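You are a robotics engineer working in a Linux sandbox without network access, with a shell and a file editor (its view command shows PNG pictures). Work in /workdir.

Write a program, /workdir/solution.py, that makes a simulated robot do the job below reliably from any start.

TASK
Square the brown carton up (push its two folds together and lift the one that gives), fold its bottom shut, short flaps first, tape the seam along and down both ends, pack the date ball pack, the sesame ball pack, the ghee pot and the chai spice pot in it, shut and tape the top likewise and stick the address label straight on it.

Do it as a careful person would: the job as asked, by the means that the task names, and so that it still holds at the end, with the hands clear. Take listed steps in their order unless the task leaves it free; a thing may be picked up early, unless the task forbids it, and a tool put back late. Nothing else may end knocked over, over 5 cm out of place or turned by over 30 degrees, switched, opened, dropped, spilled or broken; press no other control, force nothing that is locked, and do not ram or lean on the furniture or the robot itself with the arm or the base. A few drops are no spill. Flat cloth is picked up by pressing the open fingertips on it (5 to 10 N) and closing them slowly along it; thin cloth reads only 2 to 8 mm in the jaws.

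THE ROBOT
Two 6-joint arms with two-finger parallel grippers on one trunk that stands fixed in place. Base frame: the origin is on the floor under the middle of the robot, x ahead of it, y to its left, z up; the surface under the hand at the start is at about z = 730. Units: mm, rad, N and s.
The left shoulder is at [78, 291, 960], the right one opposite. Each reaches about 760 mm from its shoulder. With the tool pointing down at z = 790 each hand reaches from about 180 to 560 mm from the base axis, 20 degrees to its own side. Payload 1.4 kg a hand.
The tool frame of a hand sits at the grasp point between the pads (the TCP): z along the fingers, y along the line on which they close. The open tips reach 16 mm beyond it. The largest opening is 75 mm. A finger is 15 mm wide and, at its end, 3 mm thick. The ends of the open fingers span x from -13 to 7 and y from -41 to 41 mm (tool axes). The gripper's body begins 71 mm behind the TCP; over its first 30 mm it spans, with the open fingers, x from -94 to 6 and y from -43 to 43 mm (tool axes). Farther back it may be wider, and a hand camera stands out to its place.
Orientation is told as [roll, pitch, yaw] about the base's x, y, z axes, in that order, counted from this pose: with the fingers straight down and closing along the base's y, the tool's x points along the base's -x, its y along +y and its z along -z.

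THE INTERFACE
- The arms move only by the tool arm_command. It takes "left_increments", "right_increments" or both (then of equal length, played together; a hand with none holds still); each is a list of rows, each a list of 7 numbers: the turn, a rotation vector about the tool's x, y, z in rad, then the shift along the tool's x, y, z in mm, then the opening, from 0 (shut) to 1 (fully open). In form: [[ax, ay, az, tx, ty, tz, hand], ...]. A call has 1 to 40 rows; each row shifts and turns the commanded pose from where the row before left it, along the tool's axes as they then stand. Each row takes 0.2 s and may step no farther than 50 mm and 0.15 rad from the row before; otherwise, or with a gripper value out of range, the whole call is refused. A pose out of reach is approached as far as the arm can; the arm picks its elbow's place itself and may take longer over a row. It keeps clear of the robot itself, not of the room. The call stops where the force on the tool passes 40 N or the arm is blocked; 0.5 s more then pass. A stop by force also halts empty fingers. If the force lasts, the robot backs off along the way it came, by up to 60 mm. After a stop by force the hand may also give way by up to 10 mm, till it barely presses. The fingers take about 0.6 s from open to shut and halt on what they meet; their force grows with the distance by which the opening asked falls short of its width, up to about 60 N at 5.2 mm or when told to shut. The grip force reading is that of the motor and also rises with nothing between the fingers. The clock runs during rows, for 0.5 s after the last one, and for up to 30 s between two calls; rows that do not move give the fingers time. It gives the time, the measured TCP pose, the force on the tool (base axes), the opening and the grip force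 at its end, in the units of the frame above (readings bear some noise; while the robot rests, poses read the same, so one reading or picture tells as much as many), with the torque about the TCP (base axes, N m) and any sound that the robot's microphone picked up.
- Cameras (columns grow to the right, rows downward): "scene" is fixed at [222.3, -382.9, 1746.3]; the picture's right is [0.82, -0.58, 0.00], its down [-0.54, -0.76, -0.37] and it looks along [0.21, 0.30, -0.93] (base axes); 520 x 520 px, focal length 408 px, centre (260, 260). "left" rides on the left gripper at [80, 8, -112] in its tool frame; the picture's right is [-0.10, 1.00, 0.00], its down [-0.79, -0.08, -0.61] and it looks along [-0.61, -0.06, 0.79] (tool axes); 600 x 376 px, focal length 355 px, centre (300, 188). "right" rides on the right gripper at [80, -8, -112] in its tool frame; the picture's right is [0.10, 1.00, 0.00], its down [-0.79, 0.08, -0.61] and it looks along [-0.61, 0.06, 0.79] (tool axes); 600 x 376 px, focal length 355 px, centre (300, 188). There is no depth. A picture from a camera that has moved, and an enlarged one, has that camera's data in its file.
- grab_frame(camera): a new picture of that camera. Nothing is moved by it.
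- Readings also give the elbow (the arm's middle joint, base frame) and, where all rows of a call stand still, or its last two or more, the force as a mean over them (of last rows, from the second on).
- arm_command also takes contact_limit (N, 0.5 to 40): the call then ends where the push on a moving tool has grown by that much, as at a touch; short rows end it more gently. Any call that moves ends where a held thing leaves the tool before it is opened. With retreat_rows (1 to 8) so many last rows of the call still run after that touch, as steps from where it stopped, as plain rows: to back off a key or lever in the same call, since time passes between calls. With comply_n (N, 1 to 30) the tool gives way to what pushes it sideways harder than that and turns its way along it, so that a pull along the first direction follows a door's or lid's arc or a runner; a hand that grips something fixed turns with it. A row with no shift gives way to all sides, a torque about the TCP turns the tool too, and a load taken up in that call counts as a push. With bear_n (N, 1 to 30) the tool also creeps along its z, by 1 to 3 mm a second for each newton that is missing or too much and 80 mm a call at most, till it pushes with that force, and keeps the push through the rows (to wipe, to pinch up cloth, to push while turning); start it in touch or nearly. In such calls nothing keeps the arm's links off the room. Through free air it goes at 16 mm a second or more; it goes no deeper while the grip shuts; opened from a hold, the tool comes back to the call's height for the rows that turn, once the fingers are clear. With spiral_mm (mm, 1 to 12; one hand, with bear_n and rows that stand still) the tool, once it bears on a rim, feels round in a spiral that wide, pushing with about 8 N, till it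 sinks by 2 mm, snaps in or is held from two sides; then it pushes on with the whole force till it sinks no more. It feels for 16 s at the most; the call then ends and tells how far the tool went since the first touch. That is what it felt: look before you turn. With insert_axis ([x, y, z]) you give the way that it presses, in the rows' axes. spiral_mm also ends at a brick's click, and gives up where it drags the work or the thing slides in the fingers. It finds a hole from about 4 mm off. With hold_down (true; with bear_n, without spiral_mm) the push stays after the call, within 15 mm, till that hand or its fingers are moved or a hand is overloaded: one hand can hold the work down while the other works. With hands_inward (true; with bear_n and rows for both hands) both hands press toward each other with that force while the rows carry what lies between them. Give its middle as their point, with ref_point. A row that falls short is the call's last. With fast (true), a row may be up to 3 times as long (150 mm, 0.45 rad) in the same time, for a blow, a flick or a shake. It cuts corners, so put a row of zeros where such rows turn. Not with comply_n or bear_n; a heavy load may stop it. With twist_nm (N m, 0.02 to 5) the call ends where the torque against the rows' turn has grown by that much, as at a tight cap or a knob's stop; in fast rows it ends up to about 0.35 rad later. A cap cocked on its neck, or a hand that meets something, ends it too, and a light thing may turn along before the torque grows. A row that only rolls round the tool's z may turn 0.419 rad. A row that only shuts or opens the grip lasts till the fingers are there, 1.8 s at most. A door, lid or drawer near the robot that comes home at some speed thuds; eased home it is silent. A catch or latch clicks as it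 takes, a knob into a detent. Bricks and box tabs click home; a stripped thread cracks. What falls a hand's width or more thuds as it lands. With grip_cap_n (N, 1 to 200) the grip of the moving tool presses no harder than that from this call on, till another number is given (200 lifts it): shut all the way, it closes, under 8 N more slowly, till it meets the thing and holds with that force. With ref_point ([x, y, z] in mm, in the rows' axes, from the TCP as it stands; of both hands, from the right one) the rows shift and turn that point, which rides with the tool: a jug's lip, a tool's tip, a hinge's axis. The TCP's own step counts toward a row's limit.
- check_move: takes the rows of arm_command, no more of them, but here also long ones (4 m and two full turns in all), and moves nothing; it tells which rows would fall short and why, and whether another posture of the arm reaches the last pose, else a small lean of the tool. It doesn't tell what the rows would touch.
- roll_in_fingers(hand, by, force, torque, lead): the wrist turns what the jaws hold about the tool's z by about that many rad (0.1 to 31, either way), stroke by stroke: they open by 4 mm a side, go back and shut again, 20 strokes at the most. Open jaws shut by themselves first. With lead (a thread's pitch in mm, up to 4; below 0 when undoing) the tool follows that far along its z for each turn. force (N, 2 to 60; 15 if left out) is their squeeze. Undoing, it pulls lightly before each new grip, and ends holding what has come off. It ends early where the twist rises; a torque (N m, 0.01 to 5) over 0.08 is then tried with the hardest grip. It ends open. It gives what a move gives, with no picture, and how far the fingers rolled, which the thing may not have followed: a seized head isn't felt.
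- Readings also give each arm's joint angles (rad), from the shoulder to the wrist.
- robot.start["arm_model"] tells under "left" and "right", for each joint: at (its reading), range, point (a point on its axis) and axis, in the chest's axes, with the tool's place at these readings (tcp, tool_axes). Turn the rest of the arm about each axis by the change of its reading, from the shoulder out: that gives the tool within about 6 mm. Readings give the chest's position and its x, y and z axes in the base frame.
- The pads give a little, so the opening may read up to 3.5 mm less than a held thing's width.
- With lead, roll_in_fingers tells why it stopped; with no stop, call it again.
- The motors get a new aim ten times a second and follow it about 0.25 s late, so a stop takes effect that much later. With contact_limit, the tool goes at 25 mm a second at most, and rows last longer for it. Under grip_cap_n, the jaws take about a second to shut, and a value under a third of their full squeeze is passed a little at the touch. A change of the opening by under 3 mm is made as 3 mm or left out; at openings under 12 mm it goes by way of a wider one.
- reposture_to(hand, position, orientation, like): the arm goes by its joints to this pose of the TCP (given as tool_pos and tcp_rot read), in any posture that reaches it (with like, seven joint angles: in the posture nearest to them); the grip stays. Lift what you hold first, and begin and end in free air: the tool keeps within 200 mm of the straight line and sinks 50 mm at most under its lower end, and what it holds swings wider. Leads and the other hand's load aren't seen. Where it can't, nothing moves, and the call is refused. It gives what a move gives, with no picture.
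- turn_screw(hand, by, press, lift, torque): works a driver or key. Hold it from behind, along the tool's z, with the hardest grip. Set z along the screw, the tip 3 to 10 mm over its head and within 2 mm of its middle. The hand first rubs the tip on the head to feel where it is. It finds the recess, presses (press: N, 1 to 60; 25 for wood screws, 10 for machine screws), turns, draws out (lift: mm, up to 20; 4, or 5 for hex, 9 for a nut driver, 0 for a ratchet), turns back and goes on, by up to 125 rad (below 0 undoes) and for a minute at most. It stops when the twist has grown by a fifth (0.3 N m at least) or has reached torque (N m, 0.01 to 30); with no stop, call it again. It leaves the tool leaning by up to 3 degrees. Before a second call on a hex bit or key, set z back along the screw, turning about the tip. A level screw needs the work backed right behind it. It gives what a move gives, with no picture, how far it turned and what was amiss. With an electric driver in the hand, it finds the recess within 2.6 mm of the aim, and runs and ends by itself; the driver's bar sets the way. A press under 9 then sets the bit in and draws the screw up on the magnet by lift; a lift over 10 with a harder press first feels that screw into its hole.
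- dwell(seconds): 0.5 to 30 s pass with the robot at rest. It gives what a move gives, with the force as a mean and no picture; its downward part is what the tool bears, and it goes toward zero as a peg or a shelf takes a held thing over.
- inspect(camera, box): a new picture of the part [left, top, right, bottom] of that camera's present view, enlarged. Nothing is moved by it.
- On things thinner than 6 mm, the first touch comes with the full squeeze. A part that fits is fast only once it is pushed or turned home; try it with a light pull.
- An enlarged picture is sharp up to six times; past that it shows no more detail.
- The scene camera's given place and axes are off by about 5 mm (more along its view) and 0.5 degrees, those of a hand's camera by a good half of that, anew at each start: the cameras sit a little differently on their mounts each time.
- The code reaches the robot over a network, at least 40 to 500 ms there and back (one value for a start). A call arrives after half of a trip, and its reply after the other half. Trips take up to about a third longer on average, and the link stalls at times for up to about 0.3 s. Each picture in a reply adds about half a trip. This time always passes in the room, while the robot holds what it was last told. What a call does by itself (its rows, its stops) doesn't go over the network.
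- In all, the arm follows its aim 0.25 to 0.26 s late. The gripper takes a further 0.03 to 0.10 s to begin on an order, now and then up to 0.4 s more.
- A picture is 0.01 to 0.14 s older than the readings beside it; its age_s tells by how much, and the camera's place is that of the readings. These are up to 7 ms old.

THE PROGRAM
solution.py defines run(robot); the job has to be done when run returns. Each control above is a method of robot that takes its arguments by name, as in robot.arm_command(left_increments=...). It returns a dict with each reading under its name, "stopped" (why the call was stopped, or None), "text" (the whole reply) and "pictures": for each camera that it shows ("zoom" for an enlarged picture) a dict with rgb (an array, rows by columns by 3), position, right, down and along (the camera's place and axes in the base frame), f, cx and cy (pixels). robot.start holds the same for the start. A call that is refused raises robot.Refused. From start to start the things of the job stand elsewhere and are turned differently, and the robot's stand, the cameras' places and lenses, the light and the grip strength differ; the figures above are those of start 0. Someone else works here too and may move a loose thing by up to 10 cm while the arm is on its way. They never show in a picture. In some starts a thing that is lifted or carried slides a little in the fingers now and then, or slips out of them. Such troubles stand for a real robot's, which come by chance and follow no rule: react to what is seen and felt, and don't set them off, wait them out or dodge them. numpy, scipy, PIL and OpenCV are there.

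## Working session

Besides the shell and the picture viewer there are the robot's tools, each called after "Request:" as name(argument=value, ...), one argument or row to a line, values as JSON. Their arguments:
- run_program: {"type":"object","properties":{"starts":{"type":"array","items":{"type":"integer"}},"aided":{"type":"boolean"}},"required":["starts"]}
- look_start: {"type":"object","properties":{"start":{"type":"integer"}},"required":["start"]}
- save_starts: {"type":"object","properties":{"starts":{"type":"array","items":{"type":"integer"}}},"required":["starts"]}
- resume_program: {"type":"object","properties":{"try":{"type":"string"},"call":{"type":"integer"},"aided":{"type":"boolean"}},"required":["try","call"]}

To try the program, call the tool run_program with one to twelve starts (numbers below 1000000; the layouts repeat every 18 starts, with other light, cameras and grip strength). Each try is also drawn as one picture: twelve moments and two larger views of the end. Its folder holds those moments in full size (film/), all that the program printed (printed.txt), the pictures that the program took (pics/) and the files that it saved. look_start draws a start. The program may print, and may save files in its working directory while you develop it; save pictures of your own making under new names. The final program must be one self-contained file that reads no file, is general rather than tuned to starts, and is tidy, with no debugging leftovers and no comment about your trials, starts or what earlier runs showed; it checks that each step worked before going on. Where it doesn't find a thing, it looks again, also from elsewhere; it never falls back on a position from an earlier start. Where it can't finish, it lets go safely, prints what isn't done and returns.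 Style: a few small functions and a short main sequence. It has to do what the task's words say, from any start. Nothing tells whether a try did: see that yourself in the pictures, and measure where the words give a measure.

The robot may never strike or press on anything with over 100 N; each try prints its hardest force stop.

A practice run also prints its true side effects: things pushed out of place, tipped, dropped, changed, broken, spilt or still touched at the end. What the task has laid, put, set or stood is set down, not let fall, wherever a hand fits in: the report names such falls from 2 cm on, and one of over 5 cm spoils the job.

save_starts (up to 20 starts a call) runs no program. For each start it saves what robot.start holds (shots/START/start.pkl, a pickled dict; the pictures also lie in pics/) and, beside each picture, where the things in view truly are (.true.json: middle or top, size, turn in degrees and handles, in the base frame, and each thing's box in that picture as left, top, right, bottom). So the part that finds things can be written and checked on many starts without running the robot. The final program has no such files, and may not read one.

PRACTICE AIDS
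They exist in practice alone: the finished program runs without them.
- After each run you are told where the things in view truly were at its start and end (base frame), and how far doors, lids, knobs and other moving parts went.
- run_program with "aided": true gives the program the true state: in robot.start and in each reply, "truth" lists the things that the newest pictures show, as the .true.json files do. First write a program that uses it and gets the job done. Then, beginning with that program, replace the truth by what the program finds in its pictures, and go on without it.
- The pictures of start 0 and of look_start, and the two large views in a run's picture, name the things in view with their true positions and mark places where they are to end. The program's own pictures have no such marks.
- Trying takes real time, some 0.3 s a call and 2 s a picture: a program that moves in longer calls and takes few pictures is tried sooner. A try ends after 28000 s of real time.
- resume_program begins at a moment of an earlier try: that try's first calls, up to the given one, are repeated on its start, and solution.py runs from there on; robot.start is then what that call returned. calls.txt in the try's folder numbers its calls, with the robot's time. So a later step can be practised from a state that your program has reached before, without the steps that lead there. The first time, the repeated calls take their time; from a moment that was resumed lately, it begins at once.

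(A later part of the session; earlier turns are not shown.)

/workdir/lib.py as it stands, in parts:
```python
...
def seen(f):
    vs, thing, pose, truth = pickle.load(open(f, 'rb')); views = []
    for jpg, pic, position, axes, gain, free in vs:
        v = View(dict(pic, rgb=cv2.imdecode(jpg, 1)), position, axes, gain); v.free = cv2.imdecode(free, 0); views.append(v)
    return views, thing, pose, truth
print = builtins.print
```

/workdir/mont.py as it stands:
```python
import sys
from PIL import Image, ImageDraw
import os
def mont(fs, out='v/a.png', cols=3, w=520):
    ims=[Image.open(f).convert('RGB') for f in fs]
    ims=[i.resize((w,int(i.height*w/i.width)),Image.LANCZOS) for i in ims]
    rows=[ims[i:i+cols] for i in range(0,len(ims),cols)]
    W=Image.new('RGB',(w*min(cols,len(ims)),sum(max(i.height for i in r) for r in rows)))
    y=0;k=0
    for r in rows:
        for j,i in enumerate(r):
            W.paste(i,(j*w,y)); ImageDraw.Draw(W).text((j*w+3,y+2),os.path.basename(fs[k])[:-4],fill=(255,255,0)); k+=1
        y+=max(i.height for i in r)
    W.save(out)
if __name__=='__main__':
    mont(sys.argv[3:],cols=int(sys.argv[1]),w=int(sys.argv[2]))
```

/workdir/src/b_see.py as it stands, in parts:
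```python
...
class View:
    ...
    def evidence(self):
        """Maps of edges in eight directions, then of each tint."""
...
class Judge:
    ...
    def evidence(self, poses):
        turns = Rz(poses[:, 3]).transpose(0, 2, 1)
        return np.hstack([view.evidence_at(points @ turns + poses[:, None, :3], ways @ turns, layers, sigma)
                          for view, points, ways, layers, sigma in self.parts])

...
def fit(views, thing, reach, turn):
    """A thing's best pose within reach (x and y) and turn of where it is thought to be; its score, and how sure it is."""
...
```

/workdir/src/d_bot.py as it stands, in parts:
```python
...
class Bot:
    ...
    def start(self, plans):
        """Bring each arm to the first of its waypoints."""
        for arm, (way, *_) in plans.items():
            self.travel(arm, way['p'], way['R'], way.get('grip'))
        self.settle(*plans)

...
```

```bash
cd /workdir && cat src/i_pack.py src/j_label.py src/z_dev.py && cat f.sh r.sh mk.sh dry.py dry2.py lib.py
```

```text
# ---------------------------------------------------------------- packing

FLOOR = -44


def count_in(bot, thing, floor):
    """Count a thing among the carton's contents if it was let go between its walls."""
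    carton = bot.carton
    x, y, _ = (thing.centre - carton.centre) @ carton.axes
    if abs(x) < WALLS[0] and abs(y) < WALLS[1]:
        carton.contents.append(box((x, y, floor + thing.size[2] / 2), thing.size, carton.axes.T @ thing.axes))
        del bot.things[thing.name]


def stow_ways(bot, thing, at, turn, xs, y, floor, yaws):
    """Down between the flaps, leaning as the hand needs room; at the end the thing is almost level."""
    carton, ways = bot.carton, []
    length, width, height = thing.size
    boxes = bot.boxes('carton', 'table', thing.name) + carton.boxes()[:-4]
    for h in (130 - floor + 15, 110 - floor * .75, 75 - floor * .5, 40 - floor * .25, 25, 0):
        free = h / 160
        leans = np.linspace(-1, 1, 5)
        x, dy, lean, pitch, yaw = grid(xs, (0, -y * free / 2), leans * (13 + 12 * free), leans * (450 / length + 4 + 22 * free), yaws)
        axes = carton.axes @ Rx(lean) @ Ry(pitch) @ Rz(yaw)
        low = abs(axes[:, 2]) @ thing.size / 2
        centres = carton.centre + np.column_stack([x, y + dy, floor + low + h]) @ carton.axes.T
        ways.append(dict(p=centres + axes @ at, turns=axes @ turn, boxes=boxes, grip=(width + 3) / 75,
                         cost=(low - height / 2) / (4 if h == 0 else 40)))
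    return ways


def plan_packing(bot, thing, side, floor):
    """The hold that serves both to take a thing and to stow it."""
    left, plans = bot.left, []
    length, width, height = thing.size
    round_ = length == width
    left.use(np.zeros(3))
    for tilt in ((0, 15, 30, 42) if round_ else (25, 32, 39, 46)):
        turn = Ry(-tilt) @ DOWN
        at = np.array([0 if round_ else length / 2 - 14, 0, height / 2 - 19]) - turn @ TIP * [not round_, 0, 1]
        way, lean, skew = grid(range(0, 360, 15), [0], [0]) if round_ else grid((0, 180), range(-24, 25, 8), range(-16, 17, 8))
        axes = thing.axes @ Rz(way)
        take = [dict(p=thing.centre + axes @ at + h * EZ, turns=axes @ Rx(lean) @ Rz(skew) @ turn, cost=abs(lean) / 8 + abs(skew) / 4,
                     grip=(width + 20) / 75, boxes=bot.boxes(thing.name, 'board')) for h in (60, 0)]
        cost = orient(left, take, steady=50)
        left.hold(thing, at, turn)
        stow = stow_ways(bot, thing, at, turn, (0, 20, 40) if round_ else (-22, -12, 0), 32 * side, floor,
                         range(0, 360, 20) if round_ else (176, 180, 184))
        plans.append((cost + orient(left, stow), take, stow, (at, turn)))
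        left.empty()
    return min(plans, key=lambda plan: plan[0])[1:]


def pack(bot, name):
    """The packs go side by side on the floor, the pots on them."""
    left, number, chosen = bot.left, GOODS.index(name), {}
    floor = FLOOR + 38 * (number > 1)
    if name in bot.things:
        count_in(bot, bot.things[name], floor)
    if name not in bot.things:
        return
    bring(bot, bot.bay)
    thing = bot.things[name]
    width = thing.size[1]

    def plan():
        take, chosen['stow'], chosen['hold'] = plan_packing(bot, thing, (1, -1)[number % 2], floor)
        return {left: take}
    bot.follow({left: approach(bot, thing, plan)[left][1:]}, 1.5, 12)
    stow = chosen['stow']
    grasp(bot, left, thing, *chosen['hold'], width, 18)
    bot.travel(left, stow[0]['p'], stow[0]['R'])
    bot.follow({left: [dict(way, grip=0) for way in stow]}, 2.5, 12)
    if left.pose()[0][2] > left.goal[0][2] + 12:
        raise Failed(f'the {name} does not go down')
    count_in(bot, bot.note_release(left), floor)
    bot.jaws(left, width + 12)
    bot.follow({left: [dict(p=way['p'], R=way['R']) for way in stow[-2::-1]]}, 5, 12)


def pull_packs(bot):
    """Draw both packs toward the left end, where the hand had no room for them, so that the right flap can fold in."""
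    carton, left = bot.carton, bot.left
    left.use(TIP)
    tilt, yaw = grid(range(30, 60, 4), (176, 180, 184))
    boxes = bot.boxes('carton', 'table') + carton.boxes()[2:-4]
    stops = ((-90, 150), (-95, 100), (-99, 50), (-101, 5), (-101, -24), (-84, -24), (-68, -24), (-76, -20), (-80, 20), (-85, 80), (-85, 150))
    ways = [dict(p=carton.at(x, 0, z), grip=56 / 75, boxes=boxes) for x, z in stops]
    orient(left, ways, carton.axes @ Rz(yaw) @ Ry(-tilt) @ DOWN)
    bot.start({left: ways})
    bot.follow({left: ways[1:]}, 2.5, 12)
    carton.contents = [box((8, 32 * side, FLOOR + 19), 2 * half) for side, (_, half, _) in zip((1, -1), carton.contents)]


# ---------------------------------------------------------------- the label

PINCHED = 13                 # how far the fingertips reach onto the label's end
LABEL_SIDE = -31             # from the seam to the label's middle


def label_turn(way, pitch, skew, roll):
    """Tool axes for holding a label that runs this way and slopes down by `pitch`; it bends only about its width."""
    return Rz(way) @ Ry(pitch) @ Rz(skew) @ Ry(-90) @ Rz(roll) @ DOWN


def plan_label(bot, label):
    carton, left, plans = bot.carton, bot.left, []
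    seam, boxes = -carton.axes[:, 0], bot.boxes()
    end, far = label.centre + (PINCHED - 57) * label.axes[:, 0], carton.at(-52, LABEL_SIDE, HALF_HEIGHT)
    for pitch, skew, roll in zip(*grid((8, 16, 24, 32), range(-60, 16, 15), (90, -90))):
        R = label_turn(label.pose[3], pitch, skew, roll)
        take = [dict(p=end - d * R[:, 2] + h * EZ, R=R, grip=.36, boxes=boxes) for d, h in ((40, 6), (15, 0), (0, 0))]
        R = label_turn(heading(seam), 30, skew, roll)
        lay = [dict(p=far - (114 - PINCHED) * arc(slope, seam, -EZ) + h * EZ, R=R, grip=0, boxes=boxes)
               for slope, h in ((38, 22), (38, 0), (28, 0), (17, 0), (6, 0))]
        cost = pitch / 12 + sum(risk(left.margin(w['p'], w['R']), left.slack(**w)) for w in (take[0], take[-1], lay[0], lay[-1]))
        plans.append((cost, take, lay))
    return min(plans, key=lambda plan: plan[0])[1:]


def dab(bot, spots):
    """Press the label on with the right fingertips, spot by spot; wiping would drag the carton along."""
    carton, right = bot.carton, bot.right
    right.use(TIP)
    ways = [dict(p=carton.at(x, LABEL_SIDE + y, HALF_HEIGHT + 1 + h), force=-f * EZ, bear=EZ * (f > 0), grip=0,
                 boxes=bot.boxes(), others=bot.other(right)) for x, y in spots for h, f in ((14, 0), (0, 8))]
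    orient(right, ways, steady=30)
    bot.travel(right, ways[0]['p'] + 20 * EZ, ways[0]['R'], 0)
    for above, on in zip(ways[::2], ways[1::2]):
        if right.force.any():
            bot.go(right, 6, p=right.goal[0] + 14 * EZ, force=0)
        bot.follow({right: [above]})
        bot.go(right, 5, **on)


def stick_label(bot):
    bring(bot, bot.station, loose=2)
    left, label, chosen = bot.left, bot.things['label'], {}
    label.solids = label.solids[:1]
    left.use(TIP)

    def plan():
        take, chosen['lay'] = plan_label(bot, label)
        return {left: take}
    take, lay = approach(bot, label, plan)[left], chosen['lay']
    bot.follow({left: take[1:]}, 1.5)
    bot.go(left, grip=0)
    bot.move({left: [dict(p=take[-1]['p'] + h * EZ - d * label.axes[:, 0]) for d, h in ((3, 20), (12, 50), (25, 95))]}, 5)
    left.held = np.array([(*(TIP + (d * label.axes @ Ry(10)[:, 0]) @ take[0]['R']), 30) for d in (30, 60, 85)])
    bot.start({left: lay})
    left.empty()
    bot.follow({left: lay[1:]}, 2, 5)
    dab(bot, [(-42, 0), (-10, 0)])
    bot.go(left, p=left.goal[0] + 6 * EZ, grip=12 / 75)
    bot.follow({left: [dict(p=left.goal[0] - d * left.goal[1][:, 2]) for d in (15, 30, 45)]}, 3, 4)
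    bot.park(left)
    back_off(bot, bot.right, by=20)
    dab(bot, [(20, 0), (46, 24), (46, -24), (0, -24), (-42, -24), (-42, 24), (0, 24)])
    back_off(bot, bot.right)
    find_label(bot)


def find_label(bot):
    """The turn of the label on the carton."""
    bot.park()
    carton = locate(bot, bot.carton)
    label = Thing('label on the carton', 0, [box((0, 0, 0), (114, 76, 1))], [(rectangle(0 * EZ, 57 * EX, 38 * EY), 'white')])
    label.pose = np.append(carton.at(0, LABEL_SIDE, HALF_HEIGHT), carton.pose[3])
    return locate(bot, label, reach=40).pose[3] - carton.pose[3]


def check_label(bot):
    if abs(find_label(bot)) > 8:
        raise Failed('it is crooked')


# ================================================================ development harness
import sys, types, pickle, time, traceback, glob, json
from PIL import Image
np.set_printoptions(precision=1, suppress=True, linewidth=200)
DRY, VERBOSE, MOST_TRIES = False, 1, 3
LOG = {'m': 9, 's': 999}
import builtins


def print(*a, loud=False):
    if DRY or loud: builtins.print(*a)
    if not DRY:
        with open('log.txt', 'a') as f: builtins.print(*a, file=f)


class Proxy:
    def __init__(s, robot):
        s.robot, s.start, s.n, s.Refused, s.truth, s.last = robot, robot.start, 0, robot.Refused, robot.start.get('truth'), robot.start
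        s.known = {t['name']: t for t in s.truth or []}

    def __getattr__(s, name):
        def call(**k):
            r = getattr(s.robot, name)(**k); s.n += 1
            if r.get('pictures'):
                s.truth = r.get('truth'); s.known.update({t['name']: t for t in s.truth or []})
            if name == 'arm_command':
                s.last = r
                for l in r['text'].split('\n'):
                    if l and not l.startswith(('clock', 'left_', 'right_', 'chest', 'left joints', 'right joints', 'stops so far')) and not re.fullmatch('heard: [ripsna, ]*', l.strip()):
                        print('  !!', s.n, l[:150])
            return r
        return call


def register():
    m = types.ModuleType('sol'); m.__dict__.update(globals()); sys.modules['sol'] = m
    mine = Bot.__module__
    for v in list(globals().values()):
        if isinstance(v, type) and v.__module__ == mine: v.__module__ = 'sol'


def keep(bot, k):
    d = {k: v for k, v in bot.__dict__.items() if k not in ('robot', 'views')}
    pickle.dump((d, bot.robot.n, int(str(k).split('_')[0])), open(f'ck{k}.pkl', 'wb'))


def restore(robot, f):
    bot = Bot.__new__(Bot); d, n, k = pickle.load(open('/workdir/runs/' + f, 'rb'))
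    bot.__dict__.update(d); bot.robot = Proxy(robot); bot.robot.n = n
    return bot, k


def told(R):
    z = R[:, 2]; return f'tilt {np.degrees(np.arccos(-z[2])):.0f} az {heading(z):.0f} yaw {np.degrees(Rotation.from_matrix(R @ DOWN).as_euler("xyz")[2]):.0f}'


def show(bot, *arms, tag=''):
    for a in arms:
        p, R = a.pose(); print('   ', bot.robot.n, tag, a.hand[0], p, 'e', p - a.goal[0], np.degrees(rotvec(R @ a.goal[1].T)), 'F', a.felt(), 'o', a.opening)


def report(arm, ways):
    for w in ways:
        print('   ', arm.hand[0], w['p'], told(w['R']), f"m {arm.margin(w['p'], w['R'], w.get('force', np.zeros(3))):.2f} s {arm.slack(**w):.0f}")


def marked(bot, v):
    im = np.ascontiguousarray(v.picture['rgb']).copy()
    for a in bot.arms:
        tcp, R = a.tool()
        for s in (1, -1):
            P = tcp + np.array([(x, s * (a.opening / 2 + y), z) for x, y, z in ((5, 7, -8), (3, 3, 16), (-9, 3, 16), (-32, 7, -8))]) @ R.T
            if ((P - v.position) @ v.axes[:, 2]).min() > 20: cv2.polylines(im, [np.int32(v.project(P) * 16)], False, (0, 255, 255), 1, cv2.LINE_AA, 4)
    return im


def peek(bot, name=None, P=None, size=520):
    if DRY: return
    P = np.array(P if P is not None else bot.carton.centre + 30 * EZ if 'carton' in bot.things else (450, -150, 800), float)
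    v = View(bot.scene, *bot.scene_camera(bot.scene)); (x, y), k = v.project(P), size / 2 * v.scale(P)
    p = bot.robot.inspect(camera='scene', box=[int(max(0, x - k)), int(max(0, y - k)), int(min(520, x + k)), int(min(520, y + k))])['pictures']['zoom']
    if name: Image.fromarray(marked(bot, View(p, *bot.scene_camera(p)))).save(name + '.png')
    state(bot, name or '')


def handpic(bot, arm, name):
    if not DRY: Image.fromarray(marked(bot, bot.hand_view(arm))).save(name + '.png')


def true_carton(bot):
    c = bot.carton; T = {t['name'][13:]: t for t in bot.robot.truth or [] if t['name'].startswith('brown carton')}
    A, B, F = [], [], []
    for w, (kind, side) in dict(front=(1, -1), back=(1, 1), left=(0, -1), right=(0, 1)).items():
        for e, end in dict(bottom=-1, top=1).items():
            t = T.get(f'{w} {e} flap')
            if t: A.append(np.eye(3)[kind] * side * WALLS[kind] + end * HINGES[kind] * EZ); B.append(t['pivot']); F.append((A[-1], t['now']))
        t = T.get(f'{w} wall' if w != 'front' else '')
        if t: A.append(np.eye(3)[kind] * side * WALLS[kind]); B.append(t['centre'])
    if len(A) < 4 or np.linalg.svd(np.array(A) - np.mean(A, 0))[1][1] < 20: return
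    A, B = np.array(A), np.array(B); best = None
    for m in (1, -1):
        R, res = Rotation.align_vectors(B - B.mean(0), (A - A.mean(0)) * [m, 1, 1])
        res += .01 * norm(B.mean(0) - R.apply(A.mean(0) * [m, 1, 1]) - c.centre)
        if best is None or res < best[0] - 1e-6: best = res, R.as_matrix(), m
    res, R, m = best; centre = B.mean(0) - R @ (A.mean(0) * [m, 1, 1])
    S = np.diag(np.sign(np.diag(R.T @ c.axes))); S[1, 1] = S[0, 0] * S[2, 2]; angles = {}
    for a, now in F:
        v = S @ (a * [m, 1, 1]); kind = int(v[1] != 0); angles[int(np.sign(v[2])), kind, int(np.sign(v[kind]))] = now
    return centre, R @ S, angles, T.get('left wall', T.get('right wall', {})).get('now')


def state(bot, tag=''):
    if DRY or not bot.robot.truth or 'carton' not in bot.things: return
    if not isinstance(bot.carton, Carton):
        print('  T', bot.robot.n, tag, [(t['name'][13:17], t.get('now', (t.get('centre'), t.get('yaw')))) for t in bot.robot.truth if t['name'] in ('brown carton', 'brown carton left wall')]); return
    x = true_carton(bot)
    if not x: return
    centre, R, A, wall = x; c = bot.carton
    f = lambda e: ' '.join(f'{A[e, k, s]:.0f}' if (e, k, s) in A else '?' for k in (0, 1) for s in (1, -1))
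    o = f'  T {bot.robot.n} {tag} c{np.round(centre).astype(int)} d{np.round((centre - c.centre) @ Rz(c.pose[3])).astype(int)} r{np.round(np.degrees(rotvec(R @ c.axes.T))).astype(int)} w{wall} up[{f(1)}] dn[{f(-1)}]'
    for t in bot.robot.truth:
        if t['name'].endswith(('pack', 'pot', 'address label')) and 'centre' in t:
            p = (np.array(t['centre']) - centre) @ R
            if abs(p[0]) < 130 and abs(p[1]) < 90 and abs(p[2]) < 100:
                o += f"\n       {t['name'][:5]} {np.round(p).astype(int)} y{round((t['yaw'] - heading(R[:, 0]) + 45) % 90 - 45)} t{t['tilt']}"
    print(o)


def wrap(name, owner=None):
    def deco(f):
        old = getattr(owner, name) if owner else globals()[name]
        new = functools.wraps(old)(lambda *a, **k: f(old, *a, **k))
        setattr(owner, name, new) if owner else globals().__setitem__(name, new)
    return deco


@wrap('glance')
def _(old, bot, shapes, arms, reach, turn):
    if DRY:
        bot.things[shapes[0].name] = DRYPICK(shapes); bot.views = []; return True
    before = shapes[0].pose; LOG['fits'] = []; r = old(bot, shapes, arms, reach, turn)
    k = int(np.argmax([f[1] for f in LOG['fits']])); pose, score, sure = LOG['fits'][k]; thing = shapes[k]
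    o = f'  see {bot.robot.n} {thing.name[:6]} sure {sure:.1f} {np.round(pose).astype(int)} moved {np.round(pose - before).astype(int)}'
    if len(shapes) > 1: o += f" best {k} {getattr(thing, 'angle', '')} of {[round(float(f[1])) for f in LOG['fits']]}"
    t = [t for t in bot.robot.known.values() if t['name'] in (thing.name, 'address ' + thing.name, 'order ' + thing.name) and 'centre' in t]
    if t and thing.name != 'leaflet': o += f" true-seen {np.round(t[0]['centre'] - pose[:3]).astype(int)} {(t[0]['yaw'] - pose[3] + 45) % 90 - 45:.0f}"
    if VERBOSE > 0 or not r: print(o + ('' if r else ' NOT FOUND'))
    if thing.name == 'carton' and VERBOSE > 0: state(bot)
    tiles = []
    pickle.dump(([(cv2.imencode('.jpg', v.picture['rgb'], [1, 97])[1], {k: v.picture[k] for k in ('f', 'cx', 'cy')}, v.position, v.axes, v.gain, cv2.imencode('.png', v.free)[1]) for v in bot.views], thing, pose, bot.robot.truth), open(f'see{bot.robot.n}.pkl', 'wb'))
    for v in bot.views:
        im = np.ascontiguousarray(v.picture['rgb']).copy(); im[v.free == 0] //= 2
        for corners, _ in thing.faces:
            P = corners @ Rz(pose[3]).T + pose[:3]
            if ((P - v.position) @ v.axes[:, 2]).min() > 20: cv2.polylines(im, [np.int32(v.project(P) * 16)], True, (0, 255, 0), 1, cv2.LINE_AA, 4)
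        tiles.append(cv2.resize(im, (int(im.shape[1] * 400 / im.shape[0]), 400), interpolation=cv2.INTER_AREA))
    Image.fromarray(np.hstack(tiles)).save(f"fit{bot.robot.n}.jpg", quality=88)
    return r


def DRYPICK(shapes):
    return shapes[-2] if isinstance(shapes[0], Tube) and len(shapes) > 1 else shapes[0]


@wrap('fit')
def _(old, views, thing, reach, turn):
    if DRY: return thing.pose, -abs(thing.angle - 88), 2
    LOG.setdefault('fits', []).append(old(views, thing, reach, turn))
    return LOG['fits'][-1]


@wrap('adjust')
def _(old, bot, prints, matches):
    r = old(bot, prints, matches); print('  cal', [len(m) for m in matches.values()], f'rms {r:.2f}')
    for a in bot.arms: print('     ', np.degrees(a.errors[:6]), a.errors[6:9], np.degrees(a.errors[9:11]))
    return r


@wrap('move', Bot)
def _(old, bot, plans, *a, **k):
    for arm, ways in plans.items():
        for w in ways:
            if 'R' in w and 'p' in w:
                m = float(arm.margin(w['p'], w['R'], w.get('force', arm.force) * np.ones(3)))
                if m < LOG['m']: LOG['m'], LOG['mw'] = m, arm.hand[0] + str(np.round(w['p']).astype(int))
                if 'boxes' in w:
                    s = float(arm.slack(**dict(w, force=w.get('force', arm.force) * np.ones(3))))
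                    if s < LOG['s']: LOG['s'], LOG['sw'] = s, arm.hand[0] + str(np.round(w['p']).astype(int))
    r = old(bot, plans, *a, **k)
    if VERBOSE > 1: show(bot, *plans)
    return r


@wrap('route')
def _(old, arm, p, R, boxes, others):
    ways = old(arm, p, R, boxes, others); at, turn = (np.array([w[k] for w in ways]) for k in 'pR'); balls = arm.balls(at, turn)
    g = np.minimum(gaps(balls, boxes).min(-1), gaps(balls, (), others).min(-1) + 25)[:-1]
    if len(g) and g.min() < LOG.get('g', 999): LOG['g'], LOG['gw'] = g.min(), arm.hand[0] + str(np.round(at[g.argmin()]).astype(int))
    return ways


class Halt(Exception):
    pass


def steps(robot, first=0, last=99, ck=None, pics=True, before=None):
    register()
    bot, first = restore(robot, ck) if ck else (Bot(Proxy(robot)), first)
    LOG['n'] = lambda: bot
    if before: before(bot)
    for k, (name, step) in list(enumerate(STEPS))[first:last + 1]:
        keep(bot, k); LOG.update(m=9, s=999, g=999, mw='', sw='', gw=''); t, n = time.process_time(), bot.robot.n

        def logged(bot):
            if bot.tries: keep(bot, f'{k}_{bot.tries}')
            try:
                step(bot)
            except Failed as e:
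                print(f'  FAILED #{k} @{bot.robot.n}', e, [f'{f.name}:{f.lineno}' for f in traceback.extract_tb(e.__traceback__) if f.name not in ('<lambda>', '_')][1:], loud=True)
                show(bot, *bot.arms); peek(bot, f'f{bot.robot.n}')
                if bot.tries >= MOST_TRIES - 1: raise Halt
                raise
        try:
            ok = attempt(bot, name, logged)
        except Halt:
            ok = False
        except Exception:
            print(traceback.format_exc()[-700:], loud=True); ok = False
        flag = '<<<' if LOG['m'] < .03 or LOG['s'] < -6 or LOG['g'] < 3 else ''
        if VERBOSE >= 0 or flag or not ok:
            print(f"#{k} {name} @{n} t{bot.robot.last.get('clock', 0):.0f} cpu {time.process_time() - t:.0f} m {LOG['m']:.2f}{LOG['mw'] * int(LOG['m'] < .06)} s {LOG['s']:.0f}{LOG['sw'] * int(LOG['s'] < 0)} g {LOG['g']:.0f}{LOG['gw'] * int(LOG['g'] < 10)} {flag}",
                  *([f'rips {bot.heard.count("rip")} snaps {bot.heard.count("snap")}'] if name.startswith('tape') else []))
        if pics and ok and k != 4: peek(bot, f's{k}')
        if not ok: break
    else:
        keep(bot, k + 1); print('END', k + 1, '@', bot.robot.n, loud=True)
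    return bot


@wrap('read_flaps')
def _(old, bot, kind, *angles):
    if DRY:
        bot.park(); return {s: bot.carton.angles[1, kind, s] for s in (1, -1)}
    r = old(bot, kind, *angles); print('  flaps', kind, r); return r


@wrap('find_label')
def _(old, bot):
    r = old(bot); print('  label turn', round(r, 1)); return r


@wrap('heed', Bot)
def _(old, bot, reply, moved):
    r = old(bot, reply, moved); h = re.findall(r'\b(rip|snap)\b', reply['text'])
    if h and not DRY:
        c = bot.carton; p = (bot.right.pose()[0] - c.centre) @ c.axes - HALF_HEIGHT * EZ
        LOG['tape'] = LOG.get('tape', '') + f" {''.join(x[0] for x in h).upper()}{p[0]:.0f},{p[2]:.0f}"
    return r


@wrap('set_down')
def _(old, *a):
    if LOG.get('tape'): print('  tape', LOG.pop('tape'))
    return old(*a)
#!/bin/bash
# f.sh last [extra]: fresh run
cd /workdir; { echo; echo; [ -n "$2" ] && cat $2; echo "def run(robot):"; echo "    steps(robot, 0, $1, before=globals().get('before'))"; } > exp.py; ./mk.sh
#!/bin/bash
# r.sh run first last [verbose] [extra-file]: resume from a step
cd /workdir; d=$(basename $(ls -d runs/$1* | head -1))
{ echo; echo; [ -n "$5" ] && cat $5; echo "def run(robot):"; echo "    global VERBOSE"; echo "    VERBOSE = ${4:-1}"; echo "    steps(robot, 0, $3, '$d/ck$2.pkl', before=globals().get('before'))"; } > exp.py; ./mk.sh
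python3 - <<E
import pickletools,pickle,sys,types
class U(pickle.Unpickler):
    def find_class(s,m,n): return type(n,(),{}) if m=='sol' else super().find_class(m,n)
print('$d', U(open('runs/$d/ck$2.pkl','rb')).load()[1])
E
#!/bin/bash
cd /workdir; cat src/[a-z]_*.py exp.py > solution.py
"""Dry run of the steps against an ideal robot; no physics.  dry.py first-last layouts..."""
import sys, pickle, numpy as np, os, time
os.chdir('/workdir'); import glob; src = ''.join(open(f).read() for f in sorted(glob.glob('src/[a-z]_*.py'))); LAY = pickle.load(open('v/lay.pkl', 'rb'))
first, last = map(int, sys.argv[1].split('-'))
for N in map(int, sys.argv[2:]):
    os.makedirs(f'/tmp/dry/{N}', exist_ok=True); os.chdir(f'/tmp/dry/{N}')
    G = {'__name__': 'dry'}; exec(compile(src, '/workdir/solution.py', 'exec'), G); G['DRY'] = True; G['VERBOSE'] = int(os.environ.get('V', 0))
    class Fake:
        Refused = KeyError
        def __init__(s): s.start = pickle.load(open(f'/workdir/shots/{N}/start.pkl', 'rb')); s.rows = 0
        def reply(s, **k):
            bot = G['LOG']['n'](); r = dict(s.start); r['text'] = 'clock: 0' + ' rip snap' * (bot.right.mass > 0 and len(bot.heard) < 40); r['stopped'] = None; r['truth'] = None
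            s.rows += max([len(v) for n, v in k.items() if 'increments' in n] + [0]) + 4; r['clock'] = round(s.rows * .2)
            for a in bot.arms:
                q = a.motors(*a.goal, a.force)[0]; p, R = G['chain'](a.side, q)[:2]
                r[a.hand + '_joint angles'] = np.insert(q, 2, 0); r[a.hand + '_tool_pos'] = p; r[a.hand + '_tcp_rot'] = G['Rotation'].from_matrix(R @ G['DOWN']).as_euler('xyz')
                w = 0
                for t in bot.things.values():
                    if np.linalg.norm(t.centre - a.goal[0]) < 70 and t.name.endswith(('pack', 'pot', 'gun')): w = 22 if 'gun' in t.name else t.size[1] - 1
                r[a.hand + '_opening'] = max(75 * a.grip, w, getattr(s, a.hand + 'w') if a.mass else 0); s.__dict__[a.hand + 'w'] = r[a.hand + '_opening']
            r['pictures'] = {k: s.start['pictures']['scene'] for k in ('zoom', 'scene', 'left', 'right')}
            return r
        def __getattr__(s, n): return s.reply
    def survey(bot):
        L, g = LAY[N], G
        for t, n in ((g['leaflet'](), 'leaflet'), (g['address_label'](), 'label'), (g['ball_pack'](g['GOODS'][0], 'purple'), 0), (g['ball_pack'](g['GOODS'][1], 'orange'), 0),
                     (g['flat_carton'](), 'flat carton'), (g['tape_gun'](), 0), (g['order_board'](), 0), (g['pot'](g['GOODS'][2], 'cream', 42, .07), 0), (g['pot'](g['GOODS'][3], 'green', 38, .04), 0)):
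            t.pose = np.array(L[n or t.name], float); bot.things[t.name] = t
        bot.gun_home = bot.things['tape gun'].pose; bot.park()
    G['STEPS'] = (('survey', survey), *G['STEPS'][1:]); G['MOST_TRIES'] = 1
    if os.path.exists('/workdir/dry_hooks.py'): exec(open('/workdir/dry_hooks.py').read(), G)
    print('=== layout', N); t = time.time()
    bot = G['steps'](Fake(), 0, last, ck=f'../../tmp/dry/{N}/ck{first}.pkl' if first else None)
    print('station', getattr(bot, 'station', None), getattr(bot, 'bay', None), 'real', round(time.time() - t))
"""dry2.py RUN first last [hooks]: dry run from a checkpoint of a real run"""
import sys, pickle, numpy as np, os, glob, time
os.chdir('/workdir'); src = ''.join(open(f).read() for f in sorted(glob.glob('src/[a-z]_*.py')))
d = os.path.basename(sorted(glob.glob(f'runs/{sys.argv[1]}*'))[0]); first, last = map(int, sys.argv[2:4]); N = int(d.split('start')[1]) % 18
os.makedirs('/tmp/dry/x', exist_ok=True)
G = {'__name__': 'dry'}; exec(compile(src, '/workdir/solution.py', 'exec'), G); G['DRY'] = True; G['VERBOSE'] = int(os.environ.get('V', 0))
t = open('dry.py').read(); exec(t[t.index('    class Fake'):t.index('    def survey')].replace('\n    ', '\n')[4:])
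if len(sys.argv) > 4: exec(open(sys.argv[4]).read(), G)
os.chdir('/tmp/dry/x')
bot = G['steps'](Fake(), 0, last, ck=f'{d}/ck{first}.pkl', before=G.get('before'))
import os, glob, pickle, sys
os.environ['OMP_NUM_THREADS'] = '1'
src = ''.join(open(f).read() for f in sorted(glob.glob('/workdir/src/[a-z]_*.py')))
exec(compile(src, '/workdir/solution.py', 'exec'), globals())
DRY = True; register()
class _R:
    start = {}; Refused = KeyError
def ck(run, k):
    d = os.path.basename(sorted(glob.glob(f'/workdir/runs/{run}*'))[0]); return restore(_R(), f'{d}/ck{k}.pkl')[0]
def seen(f):
    vs, thing, pose, truth = pickle.load(open(f, 'rb')); views = []
    for jpg, pic, position, axes, gain, free in vs:
        v = View(dict(pic, rgb=cv2.imdecode(jpg, 1)), position, axes, gain); v.free = cv2.imdecode(free, 0); views.append(v)
    return views, thing, pose, truth
print = builtins.print
```

```bash
cd /workdir && cat > m1.py <<'E'
from lib import *
import tracemalloc, resource, glob, time
fs=sorted(glob.glob('runs/099_start186/see*.pkl'), key=lambda f:int(f.split('see')[1][:-4]))
print(len(fs), 'base rss', resource.getrusage(0).ru_maxrss//1024)
tracemalloc.start()
for f in fs[:14]:
    views, thing, pose, truth = seen(f)
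    tracemalloc.reset_peak(); t=time.process_time()
    r=fit.__wrapped__(views, thing, 110, thing.turn)
    print(f, thing.name, [v.free.shape for v in views], [list(v.blurred) for v in views], views[0].evidence[0].dtype, views[0].evidence[9].dtype, tracemalloc.get_traced_memory()[1]//2**20, round(time.process_time()-t,1))
    del views
print(resource.getrusage(0).ru_maxrss//1024)
E
python3 m1.py; grep -h '^#' runs/099_start186/log.txt
```

```text
61 base rss 94
runs/099_start186/see3.pkl leaflet [(520, 520)] [[np.float64(2.0), np.float64(1.0), np.float64(0.5)]] float32 float32 116 1.0
runs/099_start186/see4.pkl label [(520, 520)] [[np.float64(2.0), np.float64(1.0), np.float64(0.5)]] float32 float32 127 1.2
runs/099_start186/see5.pkl date ball pack [(520, 520)] [[np.float64(2.0), np.float64(1.0), np.float64(0.5)]] float32 float32 115 1.1
runs/099_start186/see6.pkl sesame ball pack [(520, 520)] [[np.float64(2.0), np.float64(1.0), np.float64(0.5)]] float32 float32 114 1.1
runs/099_start186/see70.pkl leaflet [(520, 520)] [[np.float64(4.0), np.float64(2.0), np.float64(1.0), np.float64(0.5)]] float32 float32 129 1.0
runs/099_start186/see71.pkl label [(520, 520)] [[np.float64(8.0), np.float64(4.0), np.float64(2.0), np.float64(1.0), np.float64(0.5)]] float32 float32 141 1.3
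runs/099_start186/see72.pkl date ball pack [(520, 520)] [[np.float64(8.0), np.float64(4.0), np.float64(2.0), np.float64(1.0), np.float64(0.5)]] float32 float32 139 1.2
runs/099_start186/see73.pkl sesame ball pack [(520, 520)] [[np.float64(8.0), np.float64(4.0), np.float64(2.0), np.float64(1.0), np.float64(0.5)]] float32 float32 139 1.2
runs/099_start186/see74.pkl carton [(520, 520)] [[np.float64(2.0), np.float64(1.0), np.float64(0.5)]] float32 float32 131 1.3
runs/099_start186/see75.pkl tape gun [(520, 520)] [[np.float64(2.0), np.float64(1.0), np.float64(0.5)]] float32 float32 125 1.4
runs/099_start186/see76.pkl board [(520, 520)] [[np.float64(4.0), np.float64(2.0), np.float64(1.0), np.float64(0.5)]] float32 float32 130 1.6
runs/099_start186/see77.pkl ghee pot [(520, 520)] [[np.float64(4.0), np.float64(2.0), np.float64(1.0), np.float64(0.5)]] float32 float32 117 0.5
runs/099_start186/see78.pkl chai spice pot [(520, 520)] [[np.float64(4.0), np.float64(2.0), np.float64(1.0), np.float64(0.5)]] float32 float32 117 0.5
runs/099_start186/see84.pkl tape gun [(520, 520), (376, 600)] [[np.float64(4.0), np.float64(2.0), np.float64(1.0), np.float64(0.5)], [np.float64(8.0), np.float64(4.0), np.float64(2.0), np.float64(1.0), np.float64(0.5)]] float32 float32 202 2.6
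320
#0 find the things @0 t202 cpu 33 m 0.14 s 999 g 8l[279 442 985] 
#1 make room beside the carton @79 t252 cpu 6 m 0.22 s 999 g 47 
#2 square the carton up @103 t358 cpu 24 m 0.10 s 16 g 29 
#3 lay the tape gun ready @157 t415 cpu 6 m 0.33 s 999 g 33 
#4 find room for the carton @183 t415 cpu 1 m 9.00 s 999 g 999 
#5 lay the carton ready @183 t464 cpu 14 m 0.19 s 5 g 29 
#6 crease the left short flap @204 t551 cpu 14 m 0.19 s 2 g 27 
#7 crease the right short flap @243 t618 cpu 13 m 0.17 s 1 g 10 
#8 stand the carton bottom up @278 t686 cpu 23 m 0.14 s 9 g 41 
#9 fold the bottom shut @306 t908 cpu 33 m 0.02r[ 472 -256  979] s -3r[ 378 -137  914] g 19 <<<
#10 tape the bottom @424 t1103 cpu 12 m 0.19 s 4 g 20  rips 17 snaps 1
#11 turn the carton over @531 t1174 cpu 23 m 0.19 s 8 g 31 
#12 pack the date ball pack @560 t1232 cpu 4 m 0.19 s -8l[ 454 -236  772] g 41 <<<
#13 pack the sesame ball pack @599 t1283 cpu 4 m 0.12 s -6l[ 493 -201  863] g 30 <<<
#14 draw the packs clear of the flaps @633 t1320 cpu 0 m 0.08 s -12l[ 483 -219  758] g 23 <<<
#15 pack the ghee pot @664 t1368 cpu 4 m 0.19 s 4 g 22 
#16 pack the chai spice pot @696 t1420 cpu 4 m 0.19 s 4 g 28 
#17 fold the top shut @730 t1674 cpu 34 m 0.18 s -2r[ 367 -160  885] g 22 
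#18 tape the top @865 t1921 cpu 22 m 0.17 s 5 g 20  rips 16 snaps 1
#19 put the tape gun back @990 t1957 cpu 5 m 0.23 s 999 g 50 
#20 stick the label on @1015 t2118 cpu 17 m 0.19 s 3 g 22 
#21 get the label straight @1087 t2118 cpu 2 m 9.00 s 999 g 999 
```

```bash
cd /workdir && grep -n -B8 -A8 'FAILED' runs/099_start181/log.txt | cut -c1-220; echo ======; grep -n -A5 'FAILED' runs/099_start197/log.txt | cut -c1-220; grep -h '^#' runs/099_start197/log.txt
```

```text
52-#8 stand the carton bottom up @286 t733 cpu 22 m 0.18 s -3r[ 347 -355  804] g 19 
53-  see 313 carton sure 2.3 [ 394 -259  856  118] moved [0 0 0 0]
54-  see 321 carton sure 1.8 [ 394 -258  856  119] moved [0 1 0 1]
55-  T 321  c[ 400 -254  856] d[ 1 -7  0] r[ 0  0 -2] w86.6 up[45 32 -0 -1] dn[1 0 ? ?]
56-  see 358 carton sure 2.7 [ 394 -259  856  118] moved [ 0 -1  0 -1]
57-  flaps 0 {1: 58, -1: 94}
58-  see 363 carton sure 2.5 [ 394 -259  856  118] moved [0 0 0 0]
59-  T 363  c[ 400 -254  856] d[ 2 -8  0] r[ 0  0 -1] w87.5 up[59 98 -1 -1] dn[1 ? ? 1]
60:  FAILED #9 @413 a hand is held up ['fold_shut:1489', 'fold_far_flap:1476', 'follow:794']
61-    413  l [ 357.7 -201.1  944.1] e [-32.6  -6.5   1.8] [-0.1  4.6 -4.2] F [ 4.4  2.8 -4.2] o 0.0
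62-    413  r [ 336.4 -215.9  911.4] e [8.7 4.3 1.4] [ 0.6 -1.9  0.8] F [-0.1  0.2 -6.9] o 44.2
63-  T 414 f413 c[ 405 -251  856] d[  2 -14   0] r[ 0  1 -1] w87.7 up[90 98 88 57] dn[1 ? -2 ?]
64-Trouble while trying to fold the bottom shut: a hand is held up
65-  see 424 carton sure 1.5 [ 362 -236  856   94] moved [-32  24   0 -24]
66-  T 424  c[ 368 -231  856] d[ 4 -6  0] r[ 0  0 -1] w89.3 up[88 98 52 32] dn[1 ? ? 2]
67-  see 429 carton sure 1.6 [ 362 -236  856   94] moved [0 0 0 0]
68-  T 429  c[ 368 -231  856] d[ 4 -6  0] r[ 0  0 -1] w89.3 up[88 98 52 32] dn[1 ? ? 2]
======
24:  FAILED #2 @103 the fold slips from the fingers ['square:1192', 'push_open:1172', 'go:1169', 'lead_fold:1155']
25-    103  l [461.9 -85.7 736.4] e [-3.1 -0.7 -0.1] [ 0.2 -0.1 -0. ] F [  1.8  -9.4 -17.3] o 6.1
26-    103  r [ 479.7 -380.6  759.2] e [-22.6  71.    1.9] [12.3  6.6  0.1] F [ 0.2 -0.2  0.8] o 39.7
27-  T 104 f103 [('', ([480.0, -197.0, 732.0], -86.0)), ('left', 2.0)]
28-Trouble while trying to square the carton up: the fold slips from the fingers
29-  see 111 carton sure 2.1 [ 484 -268  740    4] moved [ 0  8  0 -2] best 0 2 of [441, 274, 214, 188, 161, 132, 134, 120, 105, 116, 129, 144, 141, 139, 97, 116, 104]
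--
33:  FAILED #2 @140 the fold slips from the fingers ['square:1192', 'push_open:1172', 'go:1169', 'lead_fold:1155']
34-    140  l [464.4 -72.7 737. ] e [-3.7 -0.2  1.1] [ 0.5  0.2 -0.5] F [  1.4  -8.4 -15.4] o 6.1
35-    140  r [ 473.4 -369.4  756.2] e [-21.3  70.6  -2.2] [11.7  6.2  0.5] F [-0.1 -0.3  1.3] o 39.7
36-  T 141 f140 [('', ([481.0, -185.0, 732.0], -87.0)), ('left', 2.0)]
37-Trouble while trying to square the carton up: the fold slips from the fingers
38-  see 148 carton sure 2.3 [ 482 -254  740    3] moved [ 0 10  0 -1] best 0 2 of [497, 262, 225, 195, 174, 145, 142, 127, 113, 108, 112, 111, 98, 101, 121, 121, 112]
--
65:  FAILED #7 @316 a hand is held up ['crease_short_flap:1394', 'follow:794']
66-    316  l [ 404.3 -163.   899.3] e [0. 0. 0.] [0. 0. 0.] F [-0.2  0.2  0.2] o 52.8
67-    316  r [ 374.7 -295.2  799.4] e [0. 0. 0.] [0. 0. 0.] F [-0.2 -0.2  0.1] o 0.0
68-  T 317 f316 c[ 471 -195  808] d[ 12 -55  -1] r[ 1  0 17] w86.4 up[44 33 0 1] dn[6 ? ? -1]
69-Trouble while trying to crease the right short flap: a hand is held up
70-  see 328 carton sure 1.6 [ 468 -189  809  121] moved [48 31  0 18]
--
87:  FAILED #9 @466 a short flap does not stay down ['fold_shut:1485', 'fold_short_flaps:1426']
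88-    466  l [303.5 330.5 979.9] e [-0.1  4.8  9.9] [ 2.6  2.2 -0.6] F [ 1.1 -1.5 -8.4] o 0.0
89-    466  r [ -30.  -527.4  971.4] e [ 1.7 -0.2  1.4] [ 0.3 -0.2  0.5] F [-0.2 -0.2 -1.2] o 0.0
90-Trouble while trying to fold the bottom shut: a short flap does not stay down
91-  see 472 carton sure 2.2 [ 434 -186  856  131] moved [0 0 0 0]
92-  see 480 carton sure 1.6 [ 432 -185  856  131] moved [-1  2  0  0]
--
98:  FAILED #9 @590 a hand is held up ['fold_shut:1489', 'fold_far_flap:1476', 'follow:794']
99-    590  l [ 378.2 -139.   942.2] e [-39.7 -10.9  -0.1] [ 0.2  7.1 -4.2] F [ 4.4  0.4 -0.8] o 0.0
100-    590  r [ 368.6 -164.8  911.9] e [6.  2.4 1.9] [ 0.4 -1.2  0. ] F [  3.1   1.2 -11.1] o 44.5
101-  T 591 f590 c[ 443 -195  856] d[-8 -2  0] r[ 0  0 -1] w89.5 up[90 92 90 64] dn[6 ? -2 3]
102-Trouble while trying to fold the bottom shut: a hand is held up
103-  see 601 carton sure 1.5 [ 400 -182  856  117] moved [-36   8   0 -14]
--
202:  FAILED #17 @1222 a hand is held up ['fold_shut:1488', 'fold_near_flap:1453', 'follow:794']
203-    1222  l [ 435.9 -155.1  845.1] e [0. 0. 0.] [0. 0. 0.] F [-0.1  0.   0.1] o 61.8
204-    1222  r [ 391.  -221.6  877.7] e [0. 0. 0.] [0. 0. 0.] F [-0.1 -0.   0.1] o 66.2
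205-  T 1223 f1222 c[ 478 -226  782] d[-12  -9   0] r[ 0  0 -1] w90.1 up[82 81 20 1] dn[90 ? 90 90]
206-       date  [-26  32 -26] y2 t0
207-       sesam [-30 -41 -26] y0 t3
--
254:  FAILED #18 @1435 a hand is held up ['tape_seam:1651', 'follow:794']
255-    1435  l [ 410.5 -153.5  843. ] e [-2.7 -0.5  2. ] [ 0.2  0.4 -0.3] F [  5.2  -3.4 -16.1] o 35.8
256-    1435  r [ 509.9 -297.8  826.6] e [ 12.8 -39.1 -21.4] [-4.8 -1.2 -4.2] F [-4.5  4.6 -0.4] o 21.8
257-  T 1436 f1435 c[ 451 -203  782] d[-3  1  0] r[ 0  0 -1] w90.6 up[90 90 90 90] dn[90 ? 90 90]
258-       date  [-25  31 -26] y1 t0
259-       sesam [-31 -42 -26] y-1 t3
#0 find the things @0 t190 cpu 34 m 0.17 s 999 g 25 
#1 make room beside the carton @79 t190 cpu 0 m 9.00 s 999 g 999 
#2 square the carton up @80 t465 cpu 70 m 0.01r[ 504 -472  830] s 8 g 24 <<<
#3 lay the tape gun ready @205 t517 cpu 9 m 0.10 s 999 g 25 
#4 find room for the carton @230 t517 cpu 1 m 9.00 s 999 g 999 
#5 lay the carton ready @230 t566 cpu 14 m 0.19 s 7 g 18 
#6 crease the left short flap @252 t650 cpu 11 m 0.19 s 0 g 25 
#7 crease the right short flap @289 t858 cpu 53 m 0.19 s -0l[ 409 -171  888] g -1r[ 366 -355  827] <<<
#8 stand the carton bottom up @383 t925 cpu 22 m 0.09 s 3 g 20 
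#9 fold the bottom shut @411 t1383 cpu 64 m 0.07 s -3r[ 354 -132  914] g 16 
#10 tape the bottom @695 t1618 cpu 24 m 0.10 s 6 g 23  rips 17 snaps 1
#11 turn the carton over @826 t1695 cpu 23 m -0.18r[ 567 -284  815] s -8r[ 552 -269  815] g 16 <<<
#12 pack the date ball pack @856 t1854 cpu 30 m 0.13 s -4l[ 352 -170  770] g 13 
#13 pack the sesame ball pack @942 t1920 cpu 5 m 0.11 s -2l[ 396 -132  799] g 23 
#14 draw the packs clear of the flaps @992 t1955 cpu 0 m 0.60 s -6l[ 397 -181  758] g 33 <<<
#15 pack the ghee pot @1026 t2009 cpu 5 m -0.18l[425  13 875] s 1 g 17 <<<
#16 pack the chai spice pot @1065 t2062 cpu 4 m 0.08 s 2 g 22 
#17 fold the top shut @1107 t2630 cpu 106 m -0.18r[ 571 -331  779] s -6l[231  21 784] g 5r[ 470 -247  862] <<<
#18 tape the top @1383 t2984 cpu 28 m 0.14 s 0 g 12  rips 20 snaps 2
#19 put the tape gun back @1592 t3021 cpu 6 m 0.21 s 999 g 50 
#20 stick the label on @1620 t3180 cpu 16 m 0.19 s 9 g 22 
#21 get the label straight @1699 t3180 cpu 2 m 9.00 s 999 g 999 
```

```bash
cd /workdir && python3 mont.py 3 520 runs/099_start181/f413.png runs/099_start197/f590.png runs/099_start197/f1222.png runs/099_start197/f316.png runs/099_start197/f466.png runs/099_start197/f1435.png; grep -n '!!' runs/099_start197/log.txt | cut -c1-200;  grep -n '!!' runs/099_start181/log.txt | cut -c1-200
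```

```text
60:  !! 300 stopped in row 20 (left hand): the arm was blocked (hand on something outside); the commanded pose is now the measured one
61:  !! 313 stopped in row 2 (left hand): the arm was blocked (hand on something outside); the commanded pose is now the measured one
62:  !! 314 stopped in row 18 (left hand): the arm was blocked (hand on something outside); the commanded pose is now the measured one
63:  !! 315 stopped in row 19 (left hand): the arm was blocked (hand on something outside); the commanded pose is now the measured one
64:  !! 316 stopped in row 20 (left hand): the arm was blocked (hand on something outside); the commanded pose is now the measured one
176:  !! 1110 left hand out of reach, approached as far as the arm can: row 33 (row 33: the arm would meet the robot's body; short by 3.0 mm and 0.017 rad)
198:  !! 1219 right hand out of reach, approached as far as the arm can: row 3 (row 3: the arm would meet the other arm; short by 4.0 mm and 0.017 rad)
199:  !! 1220 stopped in row 3 (left hand): the arm was blocked (hand on something outside); the commanded pose is now the measured one
200:  !! 1221 left hand out of reach, approached as far as the arm can: row 7 (row 7: the arm would meet the other arm; short by 5.0 mm and 0.017 rad)
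201:  !! 1222 stopped in row 2 (left hand): the arm was blocked (hand on something outside); the commanded pose is now the measured one
211:  !! 1231 right hand out of reach, approached as far as the arm can: row 25 (row 25: the arm can't take that pose from this posture; short by 19.0 mm and 0.035 
122:  !! 854 left hand out of reach, approached as far as the arm can: row 37 (row 37: the arm would meet the robot's body; short by 9.0 mm and 0.052 rad)
```

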